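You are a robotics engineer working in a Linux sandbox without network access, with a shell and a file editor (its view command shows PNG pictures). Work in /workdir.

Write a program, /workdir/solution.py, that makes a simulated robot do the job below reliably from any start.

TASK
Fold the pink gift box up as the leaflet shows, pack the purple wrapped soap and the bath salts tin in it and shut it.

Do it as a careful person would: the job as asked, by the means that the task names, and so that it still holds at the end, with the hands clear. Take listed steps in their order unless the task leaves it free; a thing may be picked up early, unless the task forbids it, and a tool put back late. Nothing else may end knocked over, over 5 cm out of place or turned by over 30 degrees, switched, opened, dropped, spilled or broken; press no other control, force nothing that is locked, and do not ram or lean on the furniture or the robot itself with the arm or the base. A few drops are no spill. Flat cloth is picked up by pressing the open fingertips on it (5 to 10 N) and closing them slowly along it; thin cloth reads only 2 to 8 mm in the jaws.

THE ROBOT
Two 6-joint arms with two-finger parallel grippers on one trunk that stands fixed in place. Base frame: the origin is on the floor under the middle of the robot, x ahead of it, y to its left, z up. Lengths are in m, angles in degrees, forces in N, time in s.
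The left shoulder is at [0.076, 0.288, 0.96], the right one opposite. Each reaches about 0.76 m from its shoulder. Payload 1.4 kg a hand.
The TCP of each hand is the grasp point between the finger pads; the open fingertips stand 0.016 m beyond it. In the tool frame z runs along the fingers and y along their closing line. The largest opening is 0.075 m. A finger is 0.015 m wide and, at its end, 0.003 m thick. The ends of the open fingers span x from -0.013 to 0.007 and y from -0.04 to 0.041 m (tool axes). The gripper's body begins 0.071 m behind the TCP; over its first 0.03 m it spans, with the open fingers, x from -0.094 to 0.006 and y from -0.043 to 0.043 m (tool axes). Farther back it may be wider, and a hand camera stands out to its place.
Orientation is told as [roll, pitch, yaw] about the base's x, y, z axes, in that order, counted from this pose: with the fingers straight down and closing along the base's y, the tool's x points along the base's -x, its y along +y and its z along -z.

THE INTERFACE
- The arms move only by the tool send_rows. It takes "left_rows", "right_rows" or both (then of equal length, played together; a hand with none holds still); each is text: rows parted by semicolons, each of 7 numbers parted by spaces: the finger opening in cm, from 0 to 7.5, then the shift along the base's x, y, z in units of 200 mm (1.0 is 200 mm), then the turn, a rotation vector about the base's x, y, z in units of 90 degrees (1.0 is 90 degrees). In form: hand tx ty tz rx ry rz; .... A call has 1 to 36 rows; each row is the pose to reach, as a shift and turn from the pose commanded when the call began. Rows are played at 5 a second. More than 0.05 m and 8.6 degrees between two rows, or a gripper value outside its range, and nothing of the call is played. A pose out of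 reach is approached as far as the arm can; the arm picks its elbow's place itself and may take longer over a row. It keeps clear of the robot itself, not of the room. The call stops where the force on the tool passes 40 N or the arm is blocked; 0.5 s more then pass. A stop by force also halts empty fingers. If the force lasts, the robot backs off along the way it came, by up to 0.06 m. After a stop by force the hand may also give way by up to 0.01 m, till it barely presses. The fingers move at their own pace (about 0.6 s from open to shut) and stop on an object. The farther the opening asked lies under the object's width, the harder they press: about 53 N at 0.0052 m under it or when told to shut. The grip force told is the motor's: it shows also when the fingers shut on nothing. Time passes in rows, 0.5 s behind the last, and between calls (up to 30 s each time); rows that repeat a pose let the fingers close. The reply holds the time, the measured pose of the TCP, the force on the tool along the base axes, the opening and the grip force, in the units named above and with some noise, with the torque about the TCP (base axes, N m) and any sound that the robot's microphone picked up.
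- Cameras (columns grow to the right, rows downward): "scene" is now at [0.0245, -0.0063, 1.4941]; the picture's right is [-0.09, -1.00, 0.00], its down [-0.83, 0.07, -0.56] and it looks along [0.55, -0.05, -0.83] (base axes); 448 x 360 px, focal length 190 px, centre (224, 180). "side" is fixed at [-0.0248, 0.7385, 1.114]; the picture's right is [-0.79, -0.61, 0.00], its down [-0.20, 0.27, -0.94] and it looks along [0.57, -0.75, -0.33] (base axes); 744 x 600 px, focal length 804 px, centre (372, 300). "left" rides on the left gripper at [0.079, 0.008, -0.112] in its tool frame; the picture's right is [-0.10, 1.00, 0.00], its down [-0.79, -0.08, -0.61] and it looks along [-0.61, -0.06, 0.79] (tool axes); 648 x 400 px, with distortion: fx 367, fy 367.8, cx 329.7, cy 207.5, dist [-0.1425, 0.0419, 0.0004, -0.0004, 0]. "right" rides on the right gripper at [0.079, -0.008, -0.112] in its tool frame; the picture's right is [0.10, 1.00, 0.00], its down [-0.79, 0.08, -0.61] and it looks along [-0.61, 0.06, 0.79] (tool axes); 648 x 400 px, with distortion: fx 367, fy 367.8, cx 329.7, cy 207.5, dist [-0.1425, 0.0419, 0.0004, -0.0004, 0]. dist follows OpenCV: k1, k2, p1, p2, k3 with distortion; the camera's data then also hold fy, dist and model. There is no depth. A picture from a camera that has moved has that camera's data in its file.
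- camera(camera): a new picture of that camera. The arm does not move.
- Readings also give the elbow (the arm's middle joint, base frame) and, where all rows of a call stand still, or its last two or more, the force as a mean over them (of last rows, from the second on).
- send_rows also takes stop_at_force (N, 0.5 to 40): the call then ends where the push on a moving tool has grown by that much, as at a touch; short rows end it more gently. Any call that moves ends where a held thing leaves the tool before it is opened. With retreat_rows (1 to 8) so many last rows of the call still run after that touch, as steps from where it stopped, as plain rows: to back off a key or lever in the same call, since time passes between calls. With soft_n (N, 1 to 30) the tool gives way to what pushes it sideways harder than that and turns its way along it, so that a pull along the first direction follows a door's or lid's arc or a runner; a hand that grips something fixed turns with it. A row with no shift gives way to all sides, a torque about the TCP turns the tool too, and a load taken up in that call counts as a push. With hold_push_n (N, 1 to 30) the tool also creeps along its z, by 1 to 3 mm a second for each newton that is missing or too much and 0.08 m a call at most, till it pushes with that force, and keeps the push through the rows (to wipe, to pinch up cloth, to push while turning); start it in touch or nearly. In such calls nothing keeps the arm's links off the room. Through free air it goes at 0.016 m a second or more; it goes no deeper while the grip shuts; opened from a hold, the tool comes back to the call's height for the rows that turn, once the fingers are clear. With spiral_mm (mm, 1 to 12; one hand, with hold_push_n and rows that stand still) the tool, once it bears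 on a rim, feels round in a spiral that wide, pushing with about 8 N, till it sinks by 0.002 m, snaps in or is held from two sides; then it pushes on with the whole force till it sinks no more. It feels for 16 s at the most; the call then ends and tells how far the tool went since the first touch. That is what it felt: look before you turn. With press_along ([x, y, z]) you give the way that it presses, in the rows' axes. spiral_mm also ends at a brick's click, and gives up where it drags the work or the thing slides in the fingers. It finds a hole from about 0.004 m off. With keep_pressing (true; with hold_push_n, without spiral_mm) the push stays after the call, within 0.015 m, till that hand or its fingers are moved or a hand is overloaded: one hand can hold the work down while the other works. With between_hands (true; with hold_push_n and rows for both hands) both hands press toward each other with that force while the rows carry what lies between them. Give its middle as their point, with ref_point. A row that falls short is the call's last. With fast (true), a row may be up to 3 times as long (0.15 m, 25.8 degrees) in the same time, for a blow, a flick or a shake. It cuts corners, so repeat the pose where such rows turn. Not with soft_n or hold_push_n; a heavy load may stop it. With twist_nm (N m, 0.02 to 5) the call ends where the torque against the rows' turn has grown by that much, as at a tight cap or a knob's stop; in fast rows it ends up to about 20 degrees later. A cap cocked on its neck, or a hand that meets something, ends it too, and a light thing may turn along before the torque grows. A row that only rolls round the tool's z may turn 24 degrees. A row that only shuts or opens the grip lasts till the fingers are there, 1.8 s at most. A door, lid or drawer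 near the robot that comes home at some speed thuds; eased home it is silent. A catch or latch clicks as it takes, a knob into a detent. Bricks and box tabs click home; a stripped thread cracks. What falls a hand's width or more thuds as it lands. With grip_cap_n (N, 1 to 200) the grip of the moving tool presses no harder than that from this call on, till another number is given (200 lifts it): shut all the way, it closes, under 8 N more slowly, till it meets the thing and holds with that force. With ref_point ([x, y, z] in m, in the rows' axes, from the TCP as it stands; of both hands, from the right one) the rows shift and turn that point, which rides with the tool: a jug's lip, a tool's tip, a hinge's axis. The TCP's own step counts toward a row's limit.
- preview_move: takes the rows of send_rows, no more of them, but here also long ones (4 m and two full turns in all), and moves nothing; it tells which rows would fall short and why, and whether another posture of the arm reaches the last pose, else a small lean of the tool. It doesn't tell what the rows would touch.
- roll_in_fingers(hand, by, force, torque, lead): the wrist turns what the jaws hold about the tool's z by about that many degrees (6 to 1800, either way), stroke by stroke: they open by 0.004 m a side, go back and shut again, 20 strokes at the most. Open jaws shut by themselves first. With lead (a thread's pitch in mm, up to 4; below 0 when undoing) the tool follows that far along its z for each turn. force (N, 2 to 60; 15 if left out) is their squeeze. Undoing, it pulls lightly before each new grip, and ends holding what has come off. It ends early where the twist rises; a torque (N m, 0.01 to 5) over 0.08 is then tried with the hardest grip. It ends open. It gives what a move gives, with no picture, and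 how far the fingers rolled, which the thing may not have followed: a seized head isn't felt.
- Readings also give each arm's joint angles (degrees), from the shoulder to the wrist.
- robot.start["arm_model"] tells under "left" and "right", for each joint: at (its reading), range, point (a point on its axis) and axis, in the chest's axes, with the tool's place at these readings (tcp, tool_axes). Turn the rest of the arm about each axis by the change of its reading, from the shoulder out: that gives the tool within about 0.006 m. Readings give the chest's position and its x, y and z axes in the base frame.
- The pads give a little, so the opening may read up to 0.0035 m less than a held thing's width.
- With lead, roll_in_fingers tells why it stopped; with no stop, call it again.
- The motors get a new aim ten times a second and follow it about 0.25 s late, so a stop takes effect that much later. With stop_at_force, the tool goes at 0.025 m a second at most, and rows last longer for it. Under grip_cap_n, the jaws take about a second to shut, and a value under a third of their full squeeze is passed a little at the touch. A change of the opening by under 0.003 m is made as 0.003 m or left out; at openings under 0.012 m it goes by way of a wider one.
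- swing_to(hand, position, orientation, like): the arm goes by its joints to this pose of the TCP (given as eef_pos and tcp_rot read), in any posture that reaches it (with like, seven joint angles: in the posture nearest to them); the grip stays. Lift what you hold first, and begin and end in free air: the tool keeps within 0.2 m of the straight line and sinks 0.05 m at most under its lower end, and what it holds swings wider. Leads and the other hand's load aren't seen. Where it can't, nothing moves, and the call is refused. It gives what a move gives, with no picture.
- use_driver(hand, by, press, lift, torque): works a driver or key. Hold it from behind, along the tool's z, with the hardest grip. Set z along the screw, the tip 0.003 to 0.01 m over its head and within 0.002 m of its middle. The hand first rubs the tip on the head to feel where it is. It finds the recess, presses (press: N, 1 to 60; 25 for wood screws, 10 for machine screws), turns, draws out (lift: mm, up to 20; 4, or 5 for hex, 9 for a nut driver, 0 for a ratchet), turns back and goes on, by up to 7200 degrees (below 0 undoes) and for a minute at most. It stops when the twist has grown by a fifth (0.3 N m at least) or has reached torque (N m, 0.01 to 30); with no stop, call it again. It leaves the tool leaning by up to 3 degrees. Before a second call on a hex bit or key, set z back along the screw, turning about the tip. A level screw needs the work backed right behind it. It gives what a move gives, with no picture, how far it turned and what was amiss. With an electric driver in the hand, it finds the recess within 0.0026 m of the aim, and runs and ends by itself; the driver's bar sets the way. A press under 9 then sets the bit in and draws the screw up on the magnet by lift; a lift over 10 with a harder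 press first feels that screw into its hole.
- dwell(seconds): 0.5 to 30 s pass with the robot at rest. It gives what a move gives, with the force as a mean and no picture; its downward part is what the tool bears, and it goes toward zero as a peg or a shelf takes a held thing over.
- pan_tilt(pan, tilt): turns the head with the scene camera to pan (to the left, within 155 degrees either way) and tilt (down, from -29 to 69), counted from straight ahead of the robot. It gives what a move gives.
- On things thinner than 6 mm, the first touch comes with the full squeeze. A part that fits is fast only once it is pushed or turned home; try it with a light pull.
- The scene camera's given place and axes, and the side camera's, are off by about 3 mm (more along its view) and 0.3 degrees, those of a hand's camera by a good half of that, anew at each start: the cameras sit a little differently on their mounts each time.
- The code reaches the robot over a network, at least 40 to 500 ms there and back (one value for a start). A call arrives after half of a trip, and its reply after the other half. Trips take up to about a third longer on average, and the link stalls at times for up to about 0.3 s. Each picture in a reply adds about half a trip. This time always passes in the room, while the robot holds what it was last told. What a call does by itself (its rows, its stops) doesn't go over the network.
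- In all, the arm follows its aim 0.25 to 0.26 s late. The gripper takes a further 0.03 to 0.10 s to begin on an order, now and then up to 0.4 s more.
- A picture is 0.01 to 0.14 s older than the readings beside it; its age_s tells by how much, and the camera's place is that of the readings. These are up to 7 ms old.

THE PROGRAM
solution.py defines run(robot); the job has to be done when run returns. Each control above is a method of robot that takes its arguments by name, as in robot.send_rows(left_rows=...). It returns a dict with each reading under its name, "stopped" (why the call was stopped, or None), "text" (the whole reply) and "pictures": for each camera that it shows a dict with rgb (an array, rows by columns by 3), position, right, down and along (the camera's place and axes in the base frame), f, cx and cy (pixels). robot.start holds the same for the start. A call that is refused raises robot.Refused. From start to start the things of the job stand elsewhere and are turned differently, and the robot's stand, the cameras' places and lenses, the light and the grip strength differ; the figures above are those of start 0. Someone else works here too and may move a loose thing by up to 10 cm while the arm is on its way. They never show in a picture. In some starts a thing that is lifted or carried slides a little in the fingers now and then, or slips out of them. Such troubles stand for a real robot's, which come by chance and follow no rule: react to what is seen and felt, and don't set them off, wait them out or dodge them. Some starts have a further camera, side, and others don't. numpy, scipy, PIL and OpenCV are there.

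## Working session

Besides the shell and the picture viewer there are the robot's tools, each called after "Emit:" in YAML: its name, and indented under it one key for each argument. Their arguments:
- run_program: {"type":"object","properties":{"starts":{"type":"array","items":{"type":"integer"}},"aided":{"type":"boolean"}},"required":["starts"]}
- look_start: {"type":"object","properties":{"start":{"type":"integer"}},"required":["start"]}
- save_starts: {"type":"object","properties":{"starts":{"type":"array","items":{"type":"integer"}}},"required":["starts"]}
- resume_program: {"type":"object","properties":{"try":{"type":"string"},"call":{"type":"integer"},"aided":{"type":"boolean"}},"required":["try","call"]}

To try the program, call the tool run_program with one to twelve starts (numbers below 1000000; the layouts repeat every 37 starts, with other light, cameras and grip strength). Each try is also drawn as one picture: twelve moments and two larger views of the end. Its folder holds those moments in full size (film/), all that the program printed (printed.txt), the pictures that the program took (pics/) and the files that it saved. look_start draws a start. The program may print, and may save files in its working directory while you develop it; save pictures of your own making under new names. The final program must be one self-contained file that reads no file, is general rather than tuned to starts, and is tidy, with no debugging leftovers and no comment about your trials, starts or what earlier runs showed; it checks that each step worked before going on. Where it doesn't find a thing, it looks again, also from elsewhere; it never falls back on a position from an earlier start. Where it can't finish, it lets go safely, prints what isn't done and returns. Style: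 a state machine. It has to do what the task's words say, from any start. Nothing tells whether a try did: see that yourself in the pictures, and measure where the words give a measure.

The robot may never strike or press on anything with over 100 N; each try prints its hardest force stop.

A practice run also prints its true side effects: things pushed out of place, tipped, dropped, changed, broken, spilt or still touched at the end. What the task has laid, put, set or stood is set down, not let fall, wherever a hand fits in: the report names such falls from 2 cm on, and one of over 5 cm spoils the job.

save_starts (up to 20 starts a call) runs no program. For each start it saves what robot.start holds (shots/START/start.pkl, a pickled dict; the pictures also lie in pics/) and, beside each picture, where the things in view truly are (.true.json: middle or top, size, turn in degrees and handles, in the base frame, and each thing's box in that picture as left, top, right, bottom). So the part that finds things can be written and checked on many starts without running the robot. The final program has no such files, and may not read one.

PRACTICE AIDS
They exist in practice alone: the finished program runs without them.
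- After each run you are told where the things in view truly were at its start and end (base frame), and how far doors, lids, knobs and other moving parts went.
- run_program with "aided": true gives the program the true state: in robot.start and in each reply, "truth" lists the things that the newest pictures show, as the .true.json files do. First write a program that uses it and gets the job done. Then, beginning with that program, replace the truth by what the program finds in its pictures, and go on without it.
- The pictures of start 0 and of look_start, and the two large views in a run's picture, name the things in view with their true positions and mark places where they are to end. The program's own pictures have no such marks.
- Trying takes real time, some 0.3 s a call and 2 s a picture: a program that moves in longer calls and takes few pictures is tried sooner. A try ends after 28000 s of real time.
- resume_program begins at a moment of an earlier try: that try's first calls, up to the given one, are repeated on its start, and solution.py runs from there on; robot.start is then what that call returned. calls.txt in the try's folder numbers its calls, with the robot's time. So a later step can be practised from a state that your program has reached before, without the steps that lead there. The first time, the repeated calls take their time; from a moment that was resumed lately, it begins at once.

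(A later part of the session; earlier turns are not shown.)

```bash
cd /workdir; cat dev/rob.py dev/box.py dev/body.py
```

```text
import time, pickle
LAG = np.radians([0.25, 0.8, 0.5, 0.5, 0.45, 0.38])
KP = np.array([80, 80, 80, 10, 10, 10.0])
TIP = np.array([0, 0, 0.016])
LOG = []
OUT = open('out.txt', 'w')
def P(*a): print(*a, file=OUT, flush=True)
def fm(v): return ','.join(str(int(round(x))) for x in v)
def tool(B, tip, yaw, lean=(0, 0), at=TIP):
    """tip in mm (box frame), yaw in deg (direction of the hand's body in box frame), lean: wrist displaced toward (x,y) by that many degrees."""
    R = B[:3, :3] @ turn(np.radians([-lean[1], lean[0], 0])) @ turn(EZ * np.radians(yaw)) @ DOWN
    return frame(R, apply(B, np.array(tip) / 1000) - R @ at)
class Rob:
    def __init__(s, robot, dq=None):
        s.r = robot; s.last = robot.start; s.n = 0; s.log = LOG; s.unsure = set(); s.truth = {}
        s.model = ARM_MODEL
        s.chain = {h: Chain(s.model[h], np.array([0, 0, 0.96])) for h in HANDS}
        s.real = {h: s.chain[h].adjusted(dq[h]) if dq else s.chain[h] for h in HANDS}
        s.cmd = {h: s.read(h) for h in HANDS}
        s.aim = {h: s.true(h) for h in HANDS}
        s.lag = {h: np.zeros(6) for h in HANDS}
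        s.push = {h: np.zeros(3) for h in HANDS}; s.at = {h: TIP for h in HANDS}
        s.grip = {h: min(0.075, s.last[h + '_grip_width']) for h in HANDS}
        s.note(robot.start); s.B = np.eye(4); s.k = 0
    def note(s, r):
        for t in r.get('truth', []): s.truth[t['name'].replace('pink gift box ', '')] = t
    def read(s, h): return frame(from_rpy(s.last[h + '_tcp_rot']), s.last[h + '_eef_pos'])
    def q(s, h): return s.chain[h].ik(s.read(h), np.radians(s.last[h + '_joint angles'])[s.chain[h].used])[0]
    def true(s, h): return s.real[h].fk(s.q(h))
    def call(s, name, **k):
        t = time.time(); r = getattr(s.r, name)(**k); s.n += 1
        if 'left_eef_pos' in r: s.last = r
        s.note(r)
        s.log.append((name, k, {a: b for a, b in r.items() if a != 'pictures'}, {h: s.cmd[h].copy() for h in HANDS}))
        extra = [l for l in r['text'].split('\n') if l.split(':')[0].split('_')[0] not in ('time', 'left', 'right', 'chest position', 'chest axes', 'head pan, tilt', 'taken') and 'joints allow' not in l and 'stops so far' not in l and not l.startswith('stopped')]
        if name != 'camera' and (extra or r.get('stopped')): P(f'#{s.n} {name} stopped={str(r.get("stopped"))[:70]}', extra or '')
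        return r
    def shoot(s, cam, name=None):
        r = s.call('camera', camera=cam); d = r['pictures'][cam]
        s.log[-1][2]['pic'] = d; s.log[-1][2]['state'] = {a: b for a, b in s.last.items() if a != 'pictures'}
        if name is not None:
            s.k += 1; im = d['rgb'][..., ::-1].copy(); cv2.putText(im, f'{s.k} {name}', (5, 20), 0, 0.7, (0, 0, 255), 2); cv2.imwrite(f'my_{s.k:03d}_{cam}.jpg', im)
        return Picture(d)
    def angles(s):
        return ' '.join(f"{''.join(w[0] for w in k.split()) if k != 'lid' else k}={t['now']:.0f}" for k, t in sorted(s.truth.items()) if 'now' in t and abs(t['now']) > 2.5)
    def box(s):
        t = s.truth['pink gift box']; c = np.array(t['centre']); a = np.radians(t['yaw'])
        return flat(c[0], c[1], a)
    def sync(s, h, T):
        q, _ = s.real[h].ik(T, s.q(h)); C = s.chain[h].fk(q)
        s.call('swing_to', hand=h, position=C[:3, 3].tolist(), orientation=to_rpy(C[:3, :3]).tolist())
        s.cmd[h] = C; s.aim[h] = T; s.lag[h] = np.zeros(6); s.show([h])
    def show(s, hands):
        t = s.truth.get('pink gift box'); line = f'#{s.n}'
        for h in hands:
            T = s.true(h); tip = apply(inv(s.B), apply(T, TIP)) * 1000; e = tip - apply(inv(s.B), apply(s.aim[h], TIP)) * 1000
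            line += f' |{h[0]} {fm(tip)} e {fm(e)} F {fm(s.B[:3, :3].T @ s.last[h + "_force"])} w{s.last[h + "_grip_width"]*1000:.0f}'
        P(line, '|', s.angles(), '|', fm(apply(inv(s.B), t['centre']) * 1000), int(t['yaw']), t['tilt'] or '')
    def move(s, goals, step=0.03, astep=6.0, hold=0, quiet=False, **k):
        """goals: hand -> list of T or dict(T=, grip=, push=)"""
        paths = {h: [] for h in goals}
        cur = {h: dict(T=s.aim[h], grip=s.grip[h], push=s.push[h]) for h in goals}
        for i in range(max(len(g) for g in goals.values())):
            tg = {h: g[min(i, len(g) - 1)] for h, g in goals.items()}
            tg = {h: {**cur[h], **(t if isinstance(t, dict) else dict(T=t))} for h, t in tg.items()}
            g = {h: gap(tg[h]['T'] @ frame(p=TIP), cur[h]['T'] @ frame(p=TIP)) for h in goals}
            n = int(np.ceil(max(max(np.linalg.norm(v[:3]) / step, np.degrees(np.linalg.norm(v[3:])) / astep, np.linalg.norm(tg[h]['push'] - cur[h]['push']) / 3, 1e-6) for h, v in g.items())))
            for h in goals:
                A = cur[h]['T'] @ frame(p=TIP)
                paths[h] += [(frame(turn(g[h][3:] * j / n) @ A[:3, :3], A[:3, 3] + g[h][:3] * j / n) @ frame(p=-TIP), tg[h]['grip'], cur[h]['push'] + (np.array(tg[h]['push']) - cur[h]['push']) * j / n) for j in range(1, n + 1)]
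                cur[h] = tg[h]; cur[h]['push'] = np.array(cur[h]['push'], float)
        cmds = {}
        for h in goals:
            paths[h] += [paths[h][-1]] * hold
            ch = s.real[h]; q = ch.solve([s.aim[h]])[0][0]; cmds[h] = []; bad = False
            for T, g, F in paths[h]:
                (q1,), (e,) = ch.solve([T]); e += np.abs(np.clip(q1, ch.lo, ch.hi) - q1).max()
                if e > 1e-3 and not bad: bad = True; P('UNREACHABLE', h, round(e, 3), np.degrees(q1).round())
                q1 = np.clip(q1, ch.lo, ch.hi)
                s.lag[h] = np.clip(s.lag[h] + 3 * (q1 - q), -LAG, LAG); q = q1
                Tq, J = ch.jac(q)
                qc = q + s.lag[h] + J.T @ np.r_[F, np.cross(Tq[:3, :3] @ s.at[h], F)] / KP
                cmds[h].append((s.chain[h].fk(np.clip(qc, ch.lo + 0.03, ch.hi - 0.03)), g))
            s.aim[h], s.grip[h], s.push[h] = paths[h][-1]
        for a in range(0, len(next(iter(paths.values()))), 36):
            args = {}
            for h in goals:
                A = s.cmd[h]
                args[h + '_rows'] = '; '.join(' '.join(f'{x:.5f}' for x in [g * 100, *(gap(T, A) / np.repeat([0.2, np.pi / 2], 3))]) for T, g in cmds[h][a:a + 36])
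                s.cmd[h] = cmds[h][a:a + 36][-1][0]
            r = s.call('send_rows', **args, **k)
            if r['stopped'] or 'out of reach' in r['text']:
                for h in goals: s.cmd[h] = s.read(h); s.aim[h] = s.true(h); s.push[h] = np.zeros(3); s.unsure.add(h)
                break
        if not quiet: s.show(list(goals))
        return r
    def save(s): pickle.dump(s.log, open('log.pkl', 'wb'))
def _cal(dq, mp, mr, bp, br):
    B = flat(0.4622, 0.098, np.radians(-13.6))
    W = B @ inv(frame(turn(np.radians(br)), np.array(bp) / 1000)) @ inv(B)
    return np.r_[np.radians(dq), np.array(mp) / 1000, np.radians(mr), W[:3, 3], rotvec(W[:3, :3])]
DQ0 = {'left': _cal([0.2, -0.3, 1.7, 1.6, 1.4, 2.5], [0.8, -0.8, -1.2], [-0.1, 0, 0], [-15.8, -2.7, -2.1], [-0.3, 0.5, 0.38]),
       'right': _cal([-0.1, 0.2, 0.6, 0.3, -0.2, 0.3], [-0.2, -0.5, 1.5], [0, -0.1, 0], [-5.8, -0.6, -1.9], [0.46, 0.99, 0.01])}
# panel: parent, hinge point in the flat blank (mm), outward direction, outline in the flat blank (mm)
def _mirror(pts): return [(-x, y) for x, y in pts]
def _sym(pts): return pts + _mirror(pts)[::-1]
PANELS = {'base': (None, (0, 0), (0, 1), _sym([(81.5, -71.5), (81.5, 71.5)])),
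    'front wall': ('base', (0, -71.5), (0, -1), _sym([(81.5, -122.6), (81.5, -71.5)])),
    'wall top': ('front wall', (0, -122.6), (0, -1), _sym([(78, -129.3), (78.5, -122.6)])),
    'inner wall': ('wall top', (0, -129.3), (0, -1), _sym([(28, -177.5), (28.5, -180), (60.5, -180), (61, -177.5), (76, -177.5), (78, -129.3)])),
    'back wall': ('base', (0, 71.5), (0, 1), _sym([(81, 71.5), (81, 122.7)])),
    'lid': ('back wall', (0, 122.7), (0, 1), _sym([(77.1, 122.7), (77.1, 255.6)])),
    'lid flap': ('lid', (0, 255.6), (0, 1), _sym([(72, 255.6), (61, 298)]))}
for _name, _m in (('right', 1), ('left', -1)):
    _f = lambda pts: pts if _m > 0 else _mirror(pts)[::-1]
    PANELS[_name + ' side'] = ('base', (81.5 * _m, 0), (_m, 0), _f([(81.5, -68.2), (132.7, -68.2), (132.7, 68.2), (81.5, 68.2)]))
    PANELS[_name + ' front ear'] = (_name + ' side', (107.8 * _m, -68.2), (0, -1), _f([(84.3, -68.2), (84.3, -126.5), (121, -126.5), (131.3, -106.5), (131.3, -68.2)]))
    PANELS[_name + ' back ear'] = (_name + ' side', (107.8 * _m, 68.2), (0, 1), _f([(131.3, 68.2), (131.3, 106), (121, 126.5), (84.3, 126.5), (84.3, 68.2)]))
    PANELS[_name + ' lid wing'] = ('lid', (77.1 * _m, 205), (_m, 0), _f([(77.1, 128.5), (86, 131), (96, 140), (105, 151), (113, 163), (120.5, 176), (120.5, 233), (77.1, 248)]))
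def crease(name):
    """Frame of a crease in the flat blank: x outward, y along the crease, z up."""
    _, p, u, _ = PANELS[name]; u = np.r_[u, 0.0]
    return frame(np.array([u, np.cross(EZ, u), EZ]).T, np.r_[p, 0] / 1000)
def bend(deg): return frame(turn(-EY * np.radians(deg)))
def folded(name, angles):
    if name == 'base': return np.eye(4)
    C = crease(name)
    return folded(PANELS[name][0], angles) @ C @ bend(angles.get(name, 0.0)) @ inv(C)
def hinge(B, name, angles): return B @ folded(PANELS[name][0], angles) @ crease(name)
def hand_points(w):
    """Points (tool frame) on the surface of a hand with opening w."""
    pts = []
    for z, x0, x1, t in ((16, -5, 5, 3), (8, -8, 5.5, 5), (0, -11, 6, 7), (-10, -15, 6.5, 10), (-20, -20, 7, 13), (-30, -28, 7.5, 16), (-40, -38, 8, 19), (-52, -60, 8, 23), (-65, -90, 8, 27)):
        for x in np.linspace(x0, x1, 2 + int((x1 - x0) / 22)):
            for m in (1, -1): pts += [(x, m * w * 500, z), (x, m * min(w * 500 + t, 50), z)]
    pts += [(x, y, z) for x in (-94, -69, -44, -19, 6) for y in (-44, -22, 0, 22, 44) for z in (-71, -92)]
    pts += [(-44 + 30 * np.cos(a), 30 * np.sin(a), z) for a in np.arange(8) * np.pi / 4 for z in (-120, -150, -175, -197)]
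    pts += [(82 + x, y, -122 + z) for x, z in ((-20, 0), (20, 0), (0, 20), (0, -20)) for y in (-22, 22)] + [(x, 0, -126) for x in (0, 20, 40)]
    return np.array(pts) / 1000
```

```bash
cd /workdir; cat dev/prim.py dev/plan.py
```

```text
def hand(H, phi, tau, flip, p, at=TIP):
    """Hand in the plane that stands at phi on the crease H, tilted along the crease by tau; its point `at` at p (mm, crease frame)."""
    F = bend(phi)[:3, :3]; t = np.radians(tau)
    z = -(np.cos(t) * F[:, 0] + np.sin(t) * F[:, 1]); y = flip * F[:, 2]
    R = H[:3, :3] @ np.array([np.cross(y, z), y, z]).T
    return frame(R, apply(H, np.array(p, float) / 1000) - R @ at)
def outer(flip, w): return TIP + [0, -flip * w / 2, 0]
def polar(r, a, y=0, off=0):
    a = np.radians(a); return (r * np.cos(a) - off * np.sin(a), y, r * np.sin(a) + off * np.cos(a))
class Job(Rob):
    def go(s, h, *g, **k): return s.move({h: list(g)}, **{'quiet': True, **k})
    def look(s, label=None, cam='side'):
        s.shoot(cam, label); s.A = {k: t['now'] for k, t in s.truth.items() if 'now' in t}
        t = s.truth['pink gift box']
        return f"{s.angles()} | box {fm(apply(inv(s.B), t['centre']) * 1000)} {t['yaw']:.0f} {t['tilt'] or ''}"
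    def rebox(s):
        s.look(); s.shoot('scene'); s.A = {k: t['now'] for k, t in s.truth.items() if 'now' in t}
        t = s.truth['pink gift box']; c = np.array(t['centre']); a = np.radians(t['yaw']); B = flat(c[0], c[1], a)
        tilt = t['tilt'] if t['tilt'] > 3 else 0; B0 = rolled(np.eye(4), tilt, 0)
        m, r = [B0[:3, 3]], [c]
        for k, t in s.truth.items():
            if k in ('left side', 'right side', 'front wall', 'back wall', 'lid') and 'pivot' in t:
                m.append(hinge(B0, k, s.A)[:3, 3]); r.append(t['pivot'])
        m, r = np.array(m)[:, :2] @ [1, 1j], np.array(r)[:, :2] @ [1, 1j]
        y = np.angle(np.sum((r - r.mean()) * np.conj(m - m.mean()))) if len(m) > 3 else a
        c = r.mean() - m.mean() * np.exp(1j * y)
        s.tilt = tilt; s.F = flat(c.real, c.imag, y); s.B = s.F @ B0
        if tilt: s.A.update({'back wall': tilt, 'lid': 0})
        P('box', np.round([c.real, c.imag, np.degrees(y)], 4), s.angles()); return s.B
    def H(s, name, **a): return hinge(s.B, name, {**s.A, **a})
    def at_now(s, h, H, at): return apply(inv(H), apply(s.true(h), at)) * 1000
    def settle(s, h, tol=0.0006, n=4):
        T = s.aim[h]; qg, _ = s.real[h].ik(T, s.q(h))
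        for i in range(n):
            if np.linalg.norm(apply(s.true(h), TIP) - apply(T, TIP)) < tol: break
            q = s.q(h); e = qg - q; qc = s.chain[h].ik(s.cmd[h], q)[0]
            same = e * (qc - q) > 0; size = np.where(same, np.clip(np.abs(qc - q), 0.6 * LAG, 1.5 * LAG), 0.8 * LAG)
            s.lag[h] = np.where(np.abs(e) > np.radians(0.04), np.sign(e) * size, 0.5 * (qc - q))
            s.go(h, T, hold=0)
    def hold(s, h, p, yaw, lean, f=22, high=90):
        s.at[h] = TIP
        s.go(h, dict(T=tool(s.B, (*p, high), yaw, lean), grip=0.0), tool(s.B, (*p, 12), yaw, lean))
        s.go(h, tool(s.B, (*p, 1.5), yaw, lean), dict(push=-f * EZ), step=0.005)
    def unhold(s, h, up=0.1):
        s.go(h, dict(push=np.zeros(3)), frame(p=EZ * up) @ s.aim[h])
    def lift(s, h, H, r, y, flip, w=0.04, phi=85, tau=0, top=45, f=6, fp=0.6, down=4):
        F = lambda x, z: H[:3, :3] @ [x, 0, z]
        at = s.at[h] = outer(flip, w); now = lambda: s.at_now(h, H, at)
        t = lambda x, z, p=phi: hand(H, p, tau, flip, (x, y, z), at)
        s.go(h, dict(T=t(r + 6, 70), grip=w), t(r + 6, 12)); s.go(h, t(r + 5, -1), dict(push=F(0, -down)), step=0.004); P('down', now().round(1))
        s.go(h, t(r - 1, -1), dict(push=F(-f - 1, -down)), step=0.003); P('catch', now().round(1))
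        s.go(h, *[dict(T=t(r * np.cos(a), -1 + r * np.sin(a)), push=F(-f * np.cos(a) - fp * np.sin(a) * min(1, a / 0.3), -f * np.sin(a) + fp * np.cos(a) * min(1, a / 0.3))) for a in np.radians(np.arange(0, top + 1, 5))], step=0.006, hold=1)
        P('lift', top, now().round(1), s.look())
        a = np.radians(top)
        s.go(h, dict(T=t((r + 12) * np.cos(a), (r + 12) * np.sin(a)), push=F(0, 0)), t(r + 12, 30), step=0.008); P('free', s.look())
    def scoop(s, h, H, a0, a1, r, y, flip, w=0.04, phi=60, tau=0, f=1.0, d=18):
        """Outer pad under the raised edge, then up along the arc."""
        F = lambda x, z: H[:3, :3] @ [x, 0, z]
        at = s.at[h] = outer(flip, w); c, n = np.cos(np.radians(phi)), np.sin(np.radians(phi))
        t = lambda x, z: hand(H, phi, tau, flip, (x, y, z), at)
        def pt(a):
            x, _, z = polar(r, a, 0, -1.5); k = min(d, (z - 1) / n); return x - k * c, z - k * n
        x, z = pt(a0)
        s.go(h, dict(T=t(x + 25, z + 25), grip=w), t(x + 12, z), step=0.01)
        s.go(h, t(x, z), *[dict(T=t(*pt(a)), push=F(-n, c) * f) for a in np.linspace(a0, a1, 8)[1:]], step=0.005, hold=1)
        P('scoop', s.at_now(h, H, at).round(1), np.round(pt(a1), 1), s.look())
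        s.go(h, dict(T=t(*pt((a0 + a1) / 2)), push=F(0, 0)), t(x + 15, z + 15), t(x + 15, 70), step=0.01); P('free', s.look())
    def pinch(s, h, H, a0, phi, tau, flip, y, L=51, rg=27, w=0.05, up=50):
        """Self-aligning grasp of a flap that rests at a0; ends with the flap at phi."""
        s.at[h] = TIP
        def pose(a, w): return hand(H, phi, tau, flip, polar(rg, a, y, 1.5), TIP + [0, flip * w / 2, 0])
        need = lambda a: ((L - rg) * np.sin(np.radians(phi - a)) + 3) / 1000
        w = max(w, need(a0) + 0.02); T = pose(a0, need(a0))
        s.go(h, dict(T=T @ frame(p=(0, 0, -up / 1000)), grip=w)); s.go(h, T, step=0.012)
        s.go(h, dict(grip=need(a0) + 0.002), hold=1)
        s.go(h, *[dict(T=pose(a, need(a)), grip=need(a) if a < phi else 0.0) for a in np.linspace(a0, phi, 4)[1:]], step=0.004, hold=3)
        s.G = inv(H @ bend(phi)) @ pose(phi, 0.003)
        if s.last['stopped']: s.go(h, dict(T=pose(phi, 0.003), grip=0.0), step=0.004, hold=3)
    def swing(s, h, H, *angles, push=-1.5 * EZ, **k):
        a0 = np.degrees(np.arctan2(*(inv(H) @ s.aim[h] @ inv(s.G))[[2, 0], 0])); a0 += 360 * (a0 < -90); path = []
        for a1 in angles:
            path += list(np.linspace(a0, a1, int(abs(a1 - a0) / 4) + 2)[1:]); a0 = a1
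        s.go(h, *[dict(T=H @ bend(a) @ s.G, push=push) for a in path], **k)
    def drop(s, h, w=0.025, up=0.05):
        s.go(h, dict(grip=w, push=np.zeros(3)), hold=2); s.go(h, s.aim[h] @ frame(p=(0, 0, -up)), step=0.015)
    def wrench(s, h): return f"F {fm(s.last[h + '_force'])} M {s.last[h + '_wrist_torque']} w {s.last[h + '_grip_width'] * 1000:.1f}"
    def carry(s, h, B, lift=0.002):
        T = s.aim[h]; U = frame(p=EZ * lift)
        s.go(h, dict(T=U @ T, push=np.zeros(3)), U @ B @ inv(s.B) @ T, B @ inv(s.B) @ T, step=0.012, astep=3); s.B = B
    def choose(s, H, angles, y, hands=HANDS, taus=range(-50, 51, 10), rg=27, flips=(1, -1)):
        best = []
        for h in hands:
            for flip in flips:
                for tau in taus:
                    T = [hand(H, a, tau, flip, polar(rg, a, y)) for a in angles]; T += [t @ frame(p=(0, 0, -0.04)) for t in T[:1]]
                    m = s.real[h].margin(T).min(); best.append((min(m, 20) - abs(tau) / 6 + 0.01 * m, m, h, tau, flip))
        _, m, h, tau, flip = max(best); P('== chose', h, tau, flip, round(m)); return h, tau, flip
    def to(s, h, T):
        """Joint-space transit at a safe height."""
        A = s.aim[h]; top = max(0.86, A[2, 3], T[2, 3]); up = lambda M: frame(M[:3, :3], (*M[:2, 3], top))
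        q0, q1 = s.real[h].solve([up(A), up(T)])[0]
        s.go(h, up(A), *[s.real[h].fk(q0 + (q1 - q0) * t) for t in np.linspace(0, 1, 8)[1:]], T)
    def drag(s, h, goal, yaw, lean=(0, 0), p=(0, 0), f=8):
        s.at[h] = TIP; B = s.B; T = tool(B, (*p, 1), yaw, lean); T1 = tool(goal, (*p, 1), yaw, lean); d = T1[:3, 3] - T[:3, 3]
        s.go(h, dict(T=tool(B, (*p, 50), yaw, lean), grip=0.075), tool(B, (*p, 10), yaw, lean)); s.go(h, T, dict(push=-f * EZ), step=0.004)
        s.go(h, dict(push=-f * EZ + 0.45 * f * unit(d)), T1, step=0.01, astep=2); s.show([h])
        s.go(h, dict(push=-0.4 * f * EZ), dict(push=0 * EZ), tool(goal, (*p, 60), yaw, lean), step=0.015)
        P('dragged', s.look(), 'goal', fm(apply(inv(B), goal[:3, 3]) * 1000)); s.rebox()
TABLE = 0.72
def spin(axis, angles):
    """Rotation matrices about one axis for many angles."""
    K = np.cross(np.eye(3), axis); a = np.asarray(angles)[..., None, None]
    return np.eye(3) + np.sin(a) * K + (1 - np.cos(a)) * (K @ K)
def place(T, P):
    return np.asarray(P) @ np.swapaxes(T[..., :3, :3], -1, -2) + T[..., None, :3, 3]
def all_links(c, q):
    T = np.eye(4); out = []
    for p, a, d in zip(c.point, c.axis, (q - c.q0).T):
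        M = np.tile(np.eye(4), (len(d), 1, 1)); M[:, :3, :3] = spin(a, d); M[:, :3, 3] = p - M[:, :3, :3] @ p
        T = T @ M; out.append(T)
    return out
def arm_cloud(c, q, w):
    L = all_links(c, q); H = hand_points(w)
    wrist = c.point[5] + c.axis[5] * ((c.point[4] - c.point[5]) @ c.axis[5]); out = unit(c.axis[4] * ((c.point[4] - wrist) @ c.axis[4]))
    fore = [c.point[2] + (c.point[3] - c.point[2]) * t for t in (0, 0.2, 0.4, 0.6, 0.8, 1)]
    P = np.concatenate([place(L[5] @ c.tool, H), place(L[3], [wrist + out * 0.035, wrist + out * 0.06]), place(L[2], fore)], 1)
    return P, np.r_[np.zeros(len(H)), 0.033, 0.033, [0.038] * 5, 0.045], np.r_[H[:, 2] > -0.045, np.zeros(8, bool)]
def slab(T, lo, hi):
    lo, hi = np.array(lo, float), np.array(hi, float)
    return inv(T @ frame(p=(lo + hi) / 2)), (hi - lo) / 2
def slab_gap(block, P):
    d = np.abs(P @ block[0][:3, :3].T + block[0][:3, 3]) - block[1]
    return np.linalg.norm(np.maximum(d, 0), axis=-1) + np.minimum(d.max(-1), 0)
def family(name):
    return {name}.union(*[family(k) for k, v in PANELS.items() if v[0] == name])
def panel_slabs(B, A, skip=()):
    return [slab(B @ folded(k, A), np.r_[np.min(v[3], 0), -1.5] / 1000, np.r_[np.max(v[3], 0), 1.5] / 1000) for k, v in PANELS.items() if k not in skip]
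TRUNK = slab(np.eye(4), (-0.2, -0.15, 0.3), (0.125, 0.15, 1.5))
class Planner(Job):
    def furniture(s): return [s.table] + s.things
    def quality(s, h, T, w, panels=(), fingers=False, other=None):
        """Per pose: 1 and more is comfortable, below 0 is impossible."""
        c = s.real[h]; T = np.asarray(T); q = c.solve(T)[0]; score = np.minimum(c.margin(T) / 10, (np.radians(160) - q[:, 2]) / 0.2); ok = np.flatnonzero(score > -0.2)
        if not len(ok): return score
        P, r, tip = arm_cloud(c, q[ok], w); room = [(slab_gap(TRUNK, P) - r - 0.005).min(1) / 0.025]
        room += [(np.linalg.norm(P[:, :-6, :2] - c.point[0, :2], axis=-1) - r[:-6] - 0.1).min(1) / 0.03]
        room += [(slab_gap(b, P) - r - 0.004).min(1) / 0.02 for b in s.things]
        room += [(slab_gap(s.table, P) - r - 0.003 + tip * (not fingers)).min(1) / 0.012] + [((slab_gap(b, P) - r - np.where(tip, 0.003, 0.008)) / np.where(tip, 0.005, 0.01)).min(1) for b in panels]
        score[ok] = np.minimum(score[ok], np.min(room, 0))
        if other is not None: score[ok] = np.minimum(score[ok], s.apart(h, q[ok], w, other))
        return score
    def cloud(s, h, T=None, w=None):
        P, r, _ = arm_cloud(s.real[h], s.real[h].solve([s.aim[h] if T is None else T])[0], s.grip[h] if w is None else w)
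        return cKDTree(P[0, :-8]), P[0, -8:], r[-8:]
    def apart(s, h, q, w, other):
        P, r, _ = arm_cloud(s.real[h], q, w); tree, C, R = other
        d = np.minimum(tree.query(P, distance_upper_bound=0.15)[0], (np.linalg.norm(P[:, :, None] - C, axis=-1) - R).min(-1)) - r
        return (d.min(1) - 0.014) / 0.02
    def rank(s, options, w, panels=()):
        """options: dicts with h, poses, cost. Best first."""
        for h in HANDS:
            mine = [o for o in options if o['h'] == h]
            if not mine: continue
            q = s.quality(h, np.concatenate([o['poses'] for o in mine]), w, panels)
            for o, v in zip(mine, np.split(q, np.cumsum([len(o['poses']) for o in mine])[:-1])):
                turns = np.abs(np.diff(s.real[h].solve(o['poses'])[0], axis=0)).max(initial=0) if v.min() > 0 else 0
                o['room'] = v.min() if turns < 2.0 else -1; o['score'] = min(o['room'], 1) + 0.05 * min(o['room'], 3) - o.get('cost', 0)
        return sorted(options, key=lambda o: -o['score'])
    def pair(s, holds, works, w):
        best = (-9, None, None)
        for a in [o for o in holds if o['room'] > 0][:40]:
            mine = [o for o in works if o['h'] != a['h'] and o['room'] > 0][:12]
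            if not mine or a['score'] + mine[0]['score'] <= best[0]: continue
            other = s.cloud(a['h'], a['poses'][-1], 0.003)
            for b in mine:
                if a['score'] + b['score'] <= best[0]: break
                room = s.apart(b['h'], s.real[b['h']].solve(b['poses'])[0], w, other).min()
                score = a['score'] + b['score'] + 2 * min(room - 1, 0)
                if room > 0 and score > best[0]: best = (score, a, b)
        return best
    def transit(s, h, T, w=None):
        """Through free air to T."""
        if h in s.unsure: s.unsure.discard(h); s.sync(h, s.aim[h])
        c = s.real[h]; w = s.grip[h] if w is None else w; wide = max(w, s.grip[h]); panels = panel_slabs(s.B, s.A); other = s.cloud(OTHER[h])
        q0, q1 = c.solve([s.aim[h], T])[0]; rng = np.random.default_rng(0)
        poses = lambda q: all_links(c, q)[-1] @ c.tool
        line = lambda *qs: np.concatenate([np.linspace(a, b, int(np.abs(b - a) @ [8, 8, 8, 4, 4, 3]) + 3)[1:] for a, b in zip(qs, qs[1:])])
        rate = lambda q: s.quality(h, poses(q), wide, panels, True, other)
        need = min(1, rate(np.array([q0, q1])).min() - 0.05); best = (-9, None)
        raised = lambda M, z: c.solve([frame(p=EZ * z) @ M])[0][0]
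        routes = [()] + [(raised(s.aim[h], a), raised(T, b)) for a, b in ((0.04, 0.04), (0.08, 0.08), (0.02, 0.1), (0.1, 0.02), (0.14, 0.14))]
        home = c.solve([HOME[h]])[0][0]
        for i in range(150):
            t = np.sort(rng.uniform(0, 1, 2)); pull = rng.uniform(0, 0.8) * np.array([1, 1, 1, 1, 1, 0])
            routes.append(tuple(q + (home - q) * pull + rng.normal(0, 0.15, 6) + [0, -0.15, -0.1, 0, 0, 0] for q in q0 + t[:, None] * (q1 - q0)))
        for via in routes:
            path = line(q0, *via, q1); room = rate(path).min()
            if room > best[0]: best = (room, path)
            if room >= need: break
        if best[0] < min(need, 0.3): P('== POOR TRANSIT', h, round(best[0], 2), round(need, 2))
        s.go(h, *[dict(T=M, grip=w) for M in poses(best[1])], step=0.04, astep=7.5)
    def park(s, h):
        if np.abs(s.aim[h] - HOME[h]).max() > 0.01: s.transit(h, HOME[h])
OTHER = dict(zip(HANDS, HANDS[::-1]))
HOME = {h: frame(DOWN, (0.30, 0.42 * m, 0.95)) for h, m in zip(HANDS, (1, -1))}
```

```bash
cd /workdir; sed -n 1,215p dev/ops.py
```

```text
SIDES = ('left side', 'right side')
def back_off(T, d): return T @ frame(p=(0, 0, -d / 1000))
def product(**k):
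    return [dict(zip(k, v)) for v in itertools.product(*k.values())]
import itertools
def pluck_pose(H, L, d, y, flip, tau, a, w=None, z=0):
    e = (L - 1.5j) * np.exp(1j * np.radians(a)) + d - 1.5j; w = abs(e) if w is None else w
    return hand(H, 90 + np.degrees(np.angle(e)), tau, flip, (-d, y, 1.5 + z), TIP + [0, flip * w / 2000, 0]), w
class Ops(Planner):
    def setup(s, edge, leaflet, tray):
        s.edge = edge; s.table = slab(np.eye(4), (edge, -1, 0.66), (1.2, 1, TABLE))
        s.things = [slab(np.eye(4), (leaflet, -0.15, TABLE), (leaflet + 0.2, 0.25, 0.98)), slab(flat(*tray, TABLE), (-0.095, -0.07, 0), (0.095, 0.07, 0.025))]
    def Hs(s, name, B=None, **a): return hinge(s.B if B is None else B, name, {**s.A, **a})
    def others(s, skip, B=None): return panel_slabs(s.B if B is None else B, s.A, skip)
    def plucks(s, name, L, ys, B=None, tops=(55, 45, 35)):
        H = s.Hs(name, B); d = min(18, 69 - L); opts = product(h=HANDS, flip=(1, -1), tau=(-30, -15, 0, 15, 30), y=ys, top=tops)
        for o in opts:
            p = lambda a, z=0: pluck_pose(H, L, d, o['y'], o['flip'], o['tau'], a, z=z)[0]
            o.update(poses=[p(0, 40), p(0), p(o['top'] / 2), p(o['top'])], cost=abs(o['tau']) / 100 + (max(tops) - o['top']) / 30 + abs(o['y']) / 500, H=H, L=L, d=d)
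        return s.rank(opts, 0.07, s.others(family(name) | {PANELS[name][0]}, B))
    def pluck(s, o, cap=11, down=18, under=8):
        h, flip, W = o['h'], o['flip'], o['L'] + o['d'] + 5
        pose = lambda a, w=None, z=0: pluck_pose(o['H'], o['L'], o['d'], o['y'], flip, o['tau'], a, w, z)
        tips = lambda: [s.at_now(h, o['H'], TIP + [0, m * flip * s.last[h + '_grip_width'] / 2, 0]).round(1) for m in (1, -1)]
        s.transit(h, pose(0, W, 40)[0], W / 1000); s.go(h, pose(0, W, 8)[0], hold=1); s.settle(h, n=2)
        s.at[h] = TIP + [0, flip * 0.012, 0]
        s.go(h, pose(0, W)[0], dict(push=-down * EZ), step=0.004); P('down', *tips())
        T, w = pose(0)
        s.go(h, dict(T=T, grip=(w - under) / 1000), hold=5, grip_cap_n=cap); P('squeeze', *tips(), s.last[h + '_grip_force'])
        s.at[h] = TIP + [0, flip * w / 2000, 0]
        s.go(h, *[dict(T=pose(a)[0], grip=(pose(a)[1] - under) / 1000) for a in np.arange(5, o['top'] + 1, 5)], step=0.02, astep=8, hold=2)
        P('lift', *tips(), s.last[h + '_grip_force'], s.look('lift'))
        T, w = pose(o['top'] * 0.6, W)
        s.go(h, dict(T=T, grip=W / 1000), dict(push=0 * EZ), hold=1, grip_cap_n=200); s.go(h, frame(p=EZ * 0.05) @ s.aim[h]); P('free', s.look())
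    def swings(s, name, L, ys, top, B=None, taus=range(-45, 46, 15), grip=20):
        H = s.Hs(name, B); a0 = s.A.get(name, 0); opts = product(h=HANDS, flip=(1, -1), tau=taus, y=ys, more=(10, 30) if a0 > 50 else (30, 40), last=(110, 122, 134))
        for o in opts:
            phi = min(max(a0 + o['more'], 50), o['last']); p = lambda a, at=None: hand(H, a, o['tau'], o['flip'], polar(L - grip, a if at is None else at, o['y']))
            o.update(poses=[back_off(p(phi, a0), 45), p(phi, a0), *map(p, np.linspace(phi, o['last'], 3))], cost=abs(o['tau']) / 150 + abs(o['y']) / 500 + (phi - a0) / 150 + (134 - o['last']) / 60, H=H, L=L, phi=phi, a0=a0, rg=L - grip)
        return s.rank(opts, 0.025, s.others(family(name) | {PANELS[name][0]}, B))
    def take(s, o):
        assert o['room'] > -0.3
        h, H, a0, phi, flip, L = (o[k] for k in ('h', 'H', 'a0', 'phi', 'flip', 'L')); rg = o['rg']; s.at[h] = TIP
        pose = lambda a, w: hand(H, phi, o['tau'], flip, polar(rg, a, o['y'], 1.5), TIP + [0, flip * w / 2, 0])
        need = lambda a: ((L - rg) * np.sin(np.radians(phi - a)) + 3) / 1000
        T = pose(a0, need(a0)); s.transit(h, back_off(T, 50), need(a0) + 0.028); s.go(h, T, step=0.012)
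        s.go(h, dict(grip=need(a0) + 0.002), hold=1)
        s.go(h, *[dict(T=pose(a, need(a)), grip=need(a) if a < phi else 0.0) for a in np.linspace(a0, phi, 4)[1:]], step=0.004, hold=3)
        s.G = inv(H @ bend(phi)) @ pose(phi, 0.003)
        if s.last['stopped']: s.go(h, dict(T=pose(phi, 0.003), grip=0.0), step=0.004, hold=3)
    def holds(s, names=SIDES, B=None, upright=False, tilt=None):
        opts = product(name=names, h=HANDS, flip=(1, -1), tau=(-40, -20, 0, 20, 40), y=(-30, -10, 10, 30))
        for o in opts:
            a = s.A[o['name']]; phi = 89 if upright else a; T, U = (hand(s.Hs(o['name'], B), phi, o['tau'], o['flip'], polar(30, at, o['y'])) for at in (a, phi))
            K = s.Hs(tilt[0], B) if tilt else np.eye(4)
            o.update(poses=[back_off(T, 45), T, K @ bend(-tilt[1] if tilt else 0) @ inv(K) @ U, U], cost=abs(o['tau']) / 200)
        return s.rank(opts, 0.03, s.others(SIDES, B))
    def grab(s, o, w=0.03):
        h = o['h']; s.at[h] = TIP; s.transit(h, o['poses'][0], w); s.go(h, o['poses'][1], step=0.012, hold=1); s.settle(h, 0.001, 1); s.go(h, dict(grip=0.0), hold=3)
    def rolls(s, name, r, y, top, B=None):
        """Grasps from along the crease."""
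        H = s.Hs(name, B); a0 = s.A.get(name, 0); up = np.sign(H[2, 1]); opts = product(h=HANDS, flip=(1, -1), tau=(60, 75, 90, 100), top=(top,))
        for o in opts:
            p = lambda a: hand(H, a, up * o['tau'], o['flip'], polar(r, a, up * y))
            o.update(poses=[back_off(p(a0), 40), *map(p, np.linspace(a0, o['top'], 6))], cost=abs(o['tau'] - 85) / 100 + (top - o['top']) / 100, H=H, G=inv(H @ bend(a0)) @ p(a0))
        return s.rank(opts, 0.02, s.others(family(name) | {PANELS[name][0]}, B))
    def fronts(s, B=None):
        H = s.Hs('front wall', B); opts = product(h=HANDS, flip=(1, -1), tau=(-30, -15, 0, 15, 30), y=(-30, 0, 30))
        for o in opts:
            o.update(H=H); o.update(poses=[front_pose(o, *k[:4]) for k in FRONT[::3] + FRONT[-1:]], cost=abs(o['tau']) / 100 + abs(o['y']) / 300)
        return s.rank(opts, 0.04, s.others(family('front wall') | {'base', 'left front ear', 'right front ear'}, B))
    def fits(s, B):
        P = np.vstack([place(B @ folded(k, s.A), np.c_[np.vstack([v[3], (v[3] + np.roll(v[3], 1, 0)) / 2]), np.zeros(2 * len(v[3]))] / 1000) for k, v in PANELS.items()])
        return min(slab_gap(b, P).min() for b in s.things + [TRUNK]) > 0.012 and P[:4, 0].min() > s.edge - 0.01
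    def carriers(s, goal):
        opts = product(name=[n for n in SIDES if s.A.get(n, 0) > 60], h=HANDS, flip=(1, -1), tau=range(-40, 41, 20), y=(0,))
        for o in opts:
            a = s.A[o['name']]; T, U = (hand(s.Hs(o['name'], B), a, o['tau'], o['flip'], polar(30, a, o['y'])) for B in (s.B, goal))
            o.update(poses=[back_off(T, 45), T, U, back_off(U, 45)], cost=abs(o['tau']) / 150 + abs(o['y']) / 300)
        return s.rank(opts, 0.03)
    def arrange(s, rate, good=0.8):
        """Moves the box to a place where rate(pose) is good."""
        best = (rate(s.B) + 0.15, None, None); yaw = np.arctan2(s.B[1, 0], s.B[0, 0])
        goals = [flat(x, y, yaw + np.radians(a)) for x in np.arange(0.32, 0.51, 0.045) for y in np.arange(-0.05, 0.26, 0.05) for a in range(-60, 61, 15)]
        far = lambda B: np.linalg.norm(gap(B, s.B) * [1, 1, 1, 0.2, 0.2, 0.2])
        for B in sorted(goals, key=far):
            if best[0] >= good: break
            if not s.fits(B): continue
            score = rate(B)
            if score > best[0]:
                o = s.carriers(B)[0]
                if o['room'] > 0.3: best = (score, B, o)
        score, B, o = best
        if B is not None:
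            P('== arrange', round(score, 2), B[:2, 3].round(3), np.degrees(np.arctan2(B[1, 0], B[0, 0])).round(), brief(o))
            s.park(OTHER[o['h']]); s.grab(o); s.carry(o['h'], B); s.drop(o['h']); s.rebox()
    def strokes(s, name, L, ys, top, B=None, leans=(42, 35, 28)):
        H = s.Hs(name, B); a0 = s.A.get(name, 0); d = min(52, 67.5 - L * np.cos(np.radians(a0))); opts = product(h=HANDS, flip=(1, -1), tau=(-30, -15, 0, 15, 30), y=ys, lean=leans)
        for o in opts:
            o.update(H=H, L=L, d=d, a0=a0, top=top); o['path'] = path = stroke_path(L, d, a0, top, o['lean']); o['top'] = path[-1][0]
            o.update(poses=[pinned(o, *path[0][1:], 30 + L * np.sin(np.radians(a0)))] + [pinned(o, *path[i][1:]) for i in (0, len(path) // 2, -1)], cost=abs(o['tau']) / 100 + (top - o['top']) / 25 + (o['lean'] != 35) / 20 + abs(o['y']) / 500)
        return s.rank(opts, 0.07, s.others(family(name) | {PANELS[name][0]}, B))
    def stroke(s, o, cap=12, down=18, wait=0, trace=False):
        assert o['room'] > 0
        h, flip, path = o['h'], o['flip'], o['path']; W = min(74.5, path[0][2] + 7); lean = path[0][1]; clear = 30 + o['L'] * np.sin(np.radians(o['a0']))
        tips = lambda: [s.at_now(h, o['H'], TIP + [0, m * flip * s.last[h + '_grip_width'] / 2, 0]).round(1) for m in (1, -1)]
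        s.transit(h, pinned(o, lean, W, clear), W / 1000); s.go(h, pinned(o, lean, W, 8), hold=1, step=0.015); s.settle(h, n=2)
        s.at[h] = TIP + [0, flip * 0.012, 0]
        s.go(h, pinned(o, lean, W), dict(push=-down * EZ), step=0.004); P('down', *tips())
        under = 8 if o['top'] < 96 else 0
        s.go(h, dict(T=pinned(o, lean, path[0][2]), grip=(path[0][2] - under) / 1000), hold=4, grip_cap_n=cap if o['top'] < 96 else 200); P('squeeze', *tips(), s.last[h + '_grip_force'])
        for part in np.array_split(np.array(path[1:]), 4 if trace else 1):
            s.at[h] = TIP + [0, flip * part[:, 2].mean() / 2000, 0]
            s.go(h, *[dict(T=pinned(o, l, w), grip=(w - under * (a < 100)) / 1000) for a, l, w in part], step=0.02, astep=8, hold=2)
            P('lift', part[-1].round(1), *tips(), s.last[h + '_grip_width'], s.last[h + '_grip_force'], s.look('lift'))
        if wait: s.call('dwell', seconds=wait)
        l = path[-1][1]; w = path[-1][2]
        s.go(h, *[dict(T=pinned(o, l + (min(l, 12) - l) * t, w + (74 - w) * t), grip=(w + (74 - w) * t) / 1000) for t in np.linspace(0, 1, 9)[1:]], dict(push=0 * EZ), hold=1, grip_cap_n=200)
        s.go(h, frame(p=EZ * 0.06) @ s.aim[h]); P('free', s.look())
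def front_pose(o, x, z, phi, w):
    """The inner fingertip at (x, z) of the front crease."""
    return hand(o['H'], phi, o['tau'], o['flip'], (x, o['y'], z), TIP + [0, o['flip'] * (w / 2000 + 0.0015), 0])
def _front():
    way = lambda a: np.exp(1j * np.radians(a)); keys = [(135, 40, 55, 0, 0), (115, 14, 55, 0, 0), (88, 8, 55, 0, 0)]
    for a in (15, 30, 45, 60, 75, 90):
        p = (90 - 3j) * way(a); keys.append((p.real, p.imag, 55 + 35 * max(0, a - 30) / 60, 0, 2.2j * way(a)))
    for g, w in ((15, 20), (30, 40), (45, 55), (60, 55), (75, 55), (90, 55), (105, 50), (120, 43), (135, 35), (150, 25), (165, 16), (180, 7)):
        p = 51.1j + 6.7 * way(90 + g / 2) + (36 - 3j) * way(90 + g); F = 5j * way(90 + g)
        keys.append((p.real, p.imag, 90, w, F if g < 100 else 1j * F.imag))
    return keys
FRONT = _front()
def pinned(o, lean, w, z=0):
    """The hand with one fingertip on the parent panel, o['d'] behind the crease."""
    return hand(o['H'], 90 + lean, o['tau'], o['flip'], (-o['d'], o['y'], 1.5 + z), TIP + [0, o['flip'] * w / 2000, 0])
def stroke_path(L, d, a0, top, most):
    """Flap angle, hand lean and opening along a stroke. The flap's edge sticks to the pad until it stands upright."""
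    corner = lambda a: (L - 1.5j) * np.exp(1j * np.radians(a)) + d - 1.5j
    first = -np.degrees(np.arcsin(3 / 72)); bite = (corner(a0) * np.exp(-1j * np.radians(first))).imag; path = []
    sticking = lambda a: np.degrees(np.angle(corner(a)) - np.arcsin(min(1, bite / abs(corner(a)))))
    slides = sticking(90) < 25
    if not slides: top = min(top, 95, 24 if a0 < 3 else 95); top = max(a for a in np.arange(a0, top + 1) if sticking(a) <= most)
    for a in np.linspace(a0, top, int((top - a0) / 5) + 2):
        lean = max(sticking(min(a, 90)), min(most, a - 80)) if slides else sticking(a)
        w = (corner(a) * np.exp(-1j * np.radians(lean))).real
        if a > 90 + lean: w = (d * np.sin(np.radians(a)) + 1.5 + 1.5 * np.cos(np.radians(a))) / np.sin(np.radians(a - lean))
        if a > 100 and (corner(a) * np.exp(-1j * np.radians(lean))).real < 7: break
        path.append((a, lean, w))
    return path
def with_holder(b, works, names, w, **k):
    def plan(B):
        ws = works(B)
        return b.pair(b.holds(names, B, **k), ws, w) if ws[0]['room'] > 0.3 else (-9, None, None)
    b.arrange(lambda B: plan(B)[0], 1.6); sc, a, o = plan(b.B); P('== pair', round(sc, 2), brief(a), brief(o))
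    return a, o
def fold_flap(b, n, L, ys, top=137, wait=15):
    for i in range(8):
        o = b.strokes(n, L, ys, top)[0]; P('== stroke', brief(o)); b.park(OTHER[o['h']])
        b.stroke(o, wait=wait * (o['top'] > top - 6), trace=o['top'] > 140); b.rebox(); guess(b, n, (o['top'] - 12) * 0.58)
        if o['top'] > top - 6: break
def brief(o): return {k: (round(float(v), 2) if isinstance(v, float) else v) for k, v in o.items() if k not in ('poses', 'path', 'H', 'G', 'L', 'd', 'cost', 'K')} if o else None
DRY = __name__ == 'builtins'
def guess(b, name, a):
    if DRY: b.A[name] = a
def begin(robot, B=None, up=()):
    b = Ops(robot, DQ0)
    for h in up: b.call('send_rows', **{h + '_rows': '; '.join(f'7.4 0 0 {0.24 * i} 0 0 0' for i in range(1, 5))})
    pass; b.B = flat(0.4622, 0.098, np.radians(-13.6)); b.A = {}; b.setup(0.30, 0.68, (0.513, -0.254, np.radians(6)))
    if DRY and not os.environ.get('FROM'): b.look = lambda *a: ''; b.rebox = lambda: None
    for k in ('left front ear', 'right front ear', 'inner wall', 'wall top', 'front wall'): b.truth.setdefault(k, dict(now=90))
    for h in HANDS: b.sync(h, HOME[h])
    b.rebox()
    if DRY: b.look = lambda *a: ''; b.rebox = lambda: None
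    return b
import os

def run(robot):
    try: work(robot)
    finally: pickle.dump(LOG, open('log.pkl', 'wb'))
MOUNT = {h: frame(np.array([[-0.10 * m, 1, 0], [-0.79, -0.08 * m, -0.61], [-0.61, -0.06 * m, 0.79]]).T, (0.079, 0.008 * m, -0.112)) for h, m in zip(HANDS, (1, -1))}
def peek(b, point, azimuths, elevations, dists, hands=HANDS, label='peek'):
    """Hand camera aimed at a point (box frame, mm), standing toward the azimuth (box frame)."""
    opts = product(h=hands, az=azimuths, el=elevations, dist=dists, roll=range(0, 360, 30), up=(0, 15))
    for o in opts:
        a, e = np.radians([o['az'], o['el']]); z = -b.B[:3, :3] @ [np.cos(a) * np.cos(e), np.sin(a) * np.cos(e), np.sin(e)]; x = unit(np.cross(z, EZ))
        C = frame(np.array([x, np.cross(z, x), z]).T @ turn(EZ * np.radians(o['roll'])) @ turn(-EX * np.radians(o['up'])), apply(b.B, np.array(point) / 1000) - z * o['dist'])
        M = MOUNT[o['h']].copy(); u, _, vt = np.linalg.svd(M[:3, :3]); M[:3, :3] = u @ vt
        o.update(poses=[C @ inv(M)], cost=o['dist'] * 3 + o['el'] / 200)
    for h in hands:
        mine = [o for o in opts if o['h'] == h]
        for o, q in zip(mine, b.quality(h, [o['poses'][0] for o in mine], 0.075, panel_slabs(b.B, b.A), True)): o['score'] = min(q, 1) - o['cost'] - 5 * (q < 0.5)
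    o = max(opts, key=lambda o: o['score']); P('peek', brief(o)); b.park(OTHER[o['h']]); b.transit(o['h'], o['poses'][0], 0.075); b.shoot(o['h'], label)
WINGS = ('left lid wing', 'right lid wing')
def presses(b, spots, B=None):
    B = b.B if B is None else B; opts = product(h=HANDS, spot=spots, yaw=range(0, 360, 45), lean=((0, 0), (0, -20), (20, -10), (-20, -10)))
    for o in opts:
        T = tool(B, (*o['spot'], 1.5), o['yaw'], o['lean']); o.update(poses=[back_off(T, 75), back_off(T, 35), T], cost=np.hypot(*o['lean']) / 200)
    return b.rank(opts, 0.0, b.others({'base'}, B))
def press(b, o, f=15):
    h = o['h']; b.at[h] = TIP; b.transit(h, o['poses'][0], 0.0); b.go(h, back_off(o['poses'][-1], 8), step=0.02); b.go(h, o['poses'][-1], dict(push=-f * EZ), step=0.004)
def unpress(b, o): b.go(o['h'], dict(push=0 * EZ), o['poses'][0], step=0.02)
def lifts(b, B=None):
    B = b.B if B is None else B; opts = product(name=WINGS, h=HANDS, flip=(1, -1), lean=(60, 45, 30), phi=(60, 75))
    for o in opts:
        H = b.Hs(o['name'], B); back = np.sign(H[:3, 1] @ B[:3, 1]); a0 = b.A[o['name']]; K = b.Hs('back wall', B)
        o.update(H=H, a0=a0, L=43.4, rg=24, y=-5 * back, tau=o['lean'] * back); p = lambda a: hand(H, o['phi'], o['tau'], o['flip'], polar(24, a, o['y']))
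        o.update(poses=[back_off(p(a0), 45), p(a0), *[K @ bend(a) @ inv(K) @ p(o['phi']) for a in (0, 30, 60, 92)]], cost=(o['phi'] - a0) / 200 + abs(o['lean'] - 45) / 200)
    return b.rank(opts, 0.025, b.others(family('back wall'), B))
FINGER = np.array([(-71, -94, 8, 29), (-65, -90, 8, 27), (-52, -60, 8, 23), (-40, -38, 8, 19), (-30, -28, 7.5, 16), (-20, -20, 7, 13), (-10, -15, 6.5, 10), (0, -11, 6, 7), (8, -8, 5.5, 5), (16, -5, 5, 3)]).T / 1000
def hand_gap(Q, w):
    x, y, z = Q[..., 0], np.abs(Q[..., 1]), Q[..., 2]; m = np.maximum; x0, x1, t = (np.interp(z, FINGER[0], f) for f in FINGER[1:])
    fingers = m(m((x0 - x) * np.interp(z, (-0.05, -0.02), (0.5, 0.9)), x - x1), m(m(w / 2 - y, y - np.minimum(w / 2 + t, 0.05)), m(z - 0.016, -0.075 - z)))
    body = m(m(np.abs(x + 0.044) - 0.05, y - 0.044), np.abs(z + 0.083) - 0.012)
    motor = m(np.hypot(x + 0.044, y) - 0.03, np.abs(z + 0.145) - 0.052)
    camera = m(m(np.abs(x - 0.082) - 0.02, y - 0.022), np.abs(z + 0.122) - 0.02)
    return np.minimum(np.minimum(fingers, body), np.minimum(motor, camera))
```

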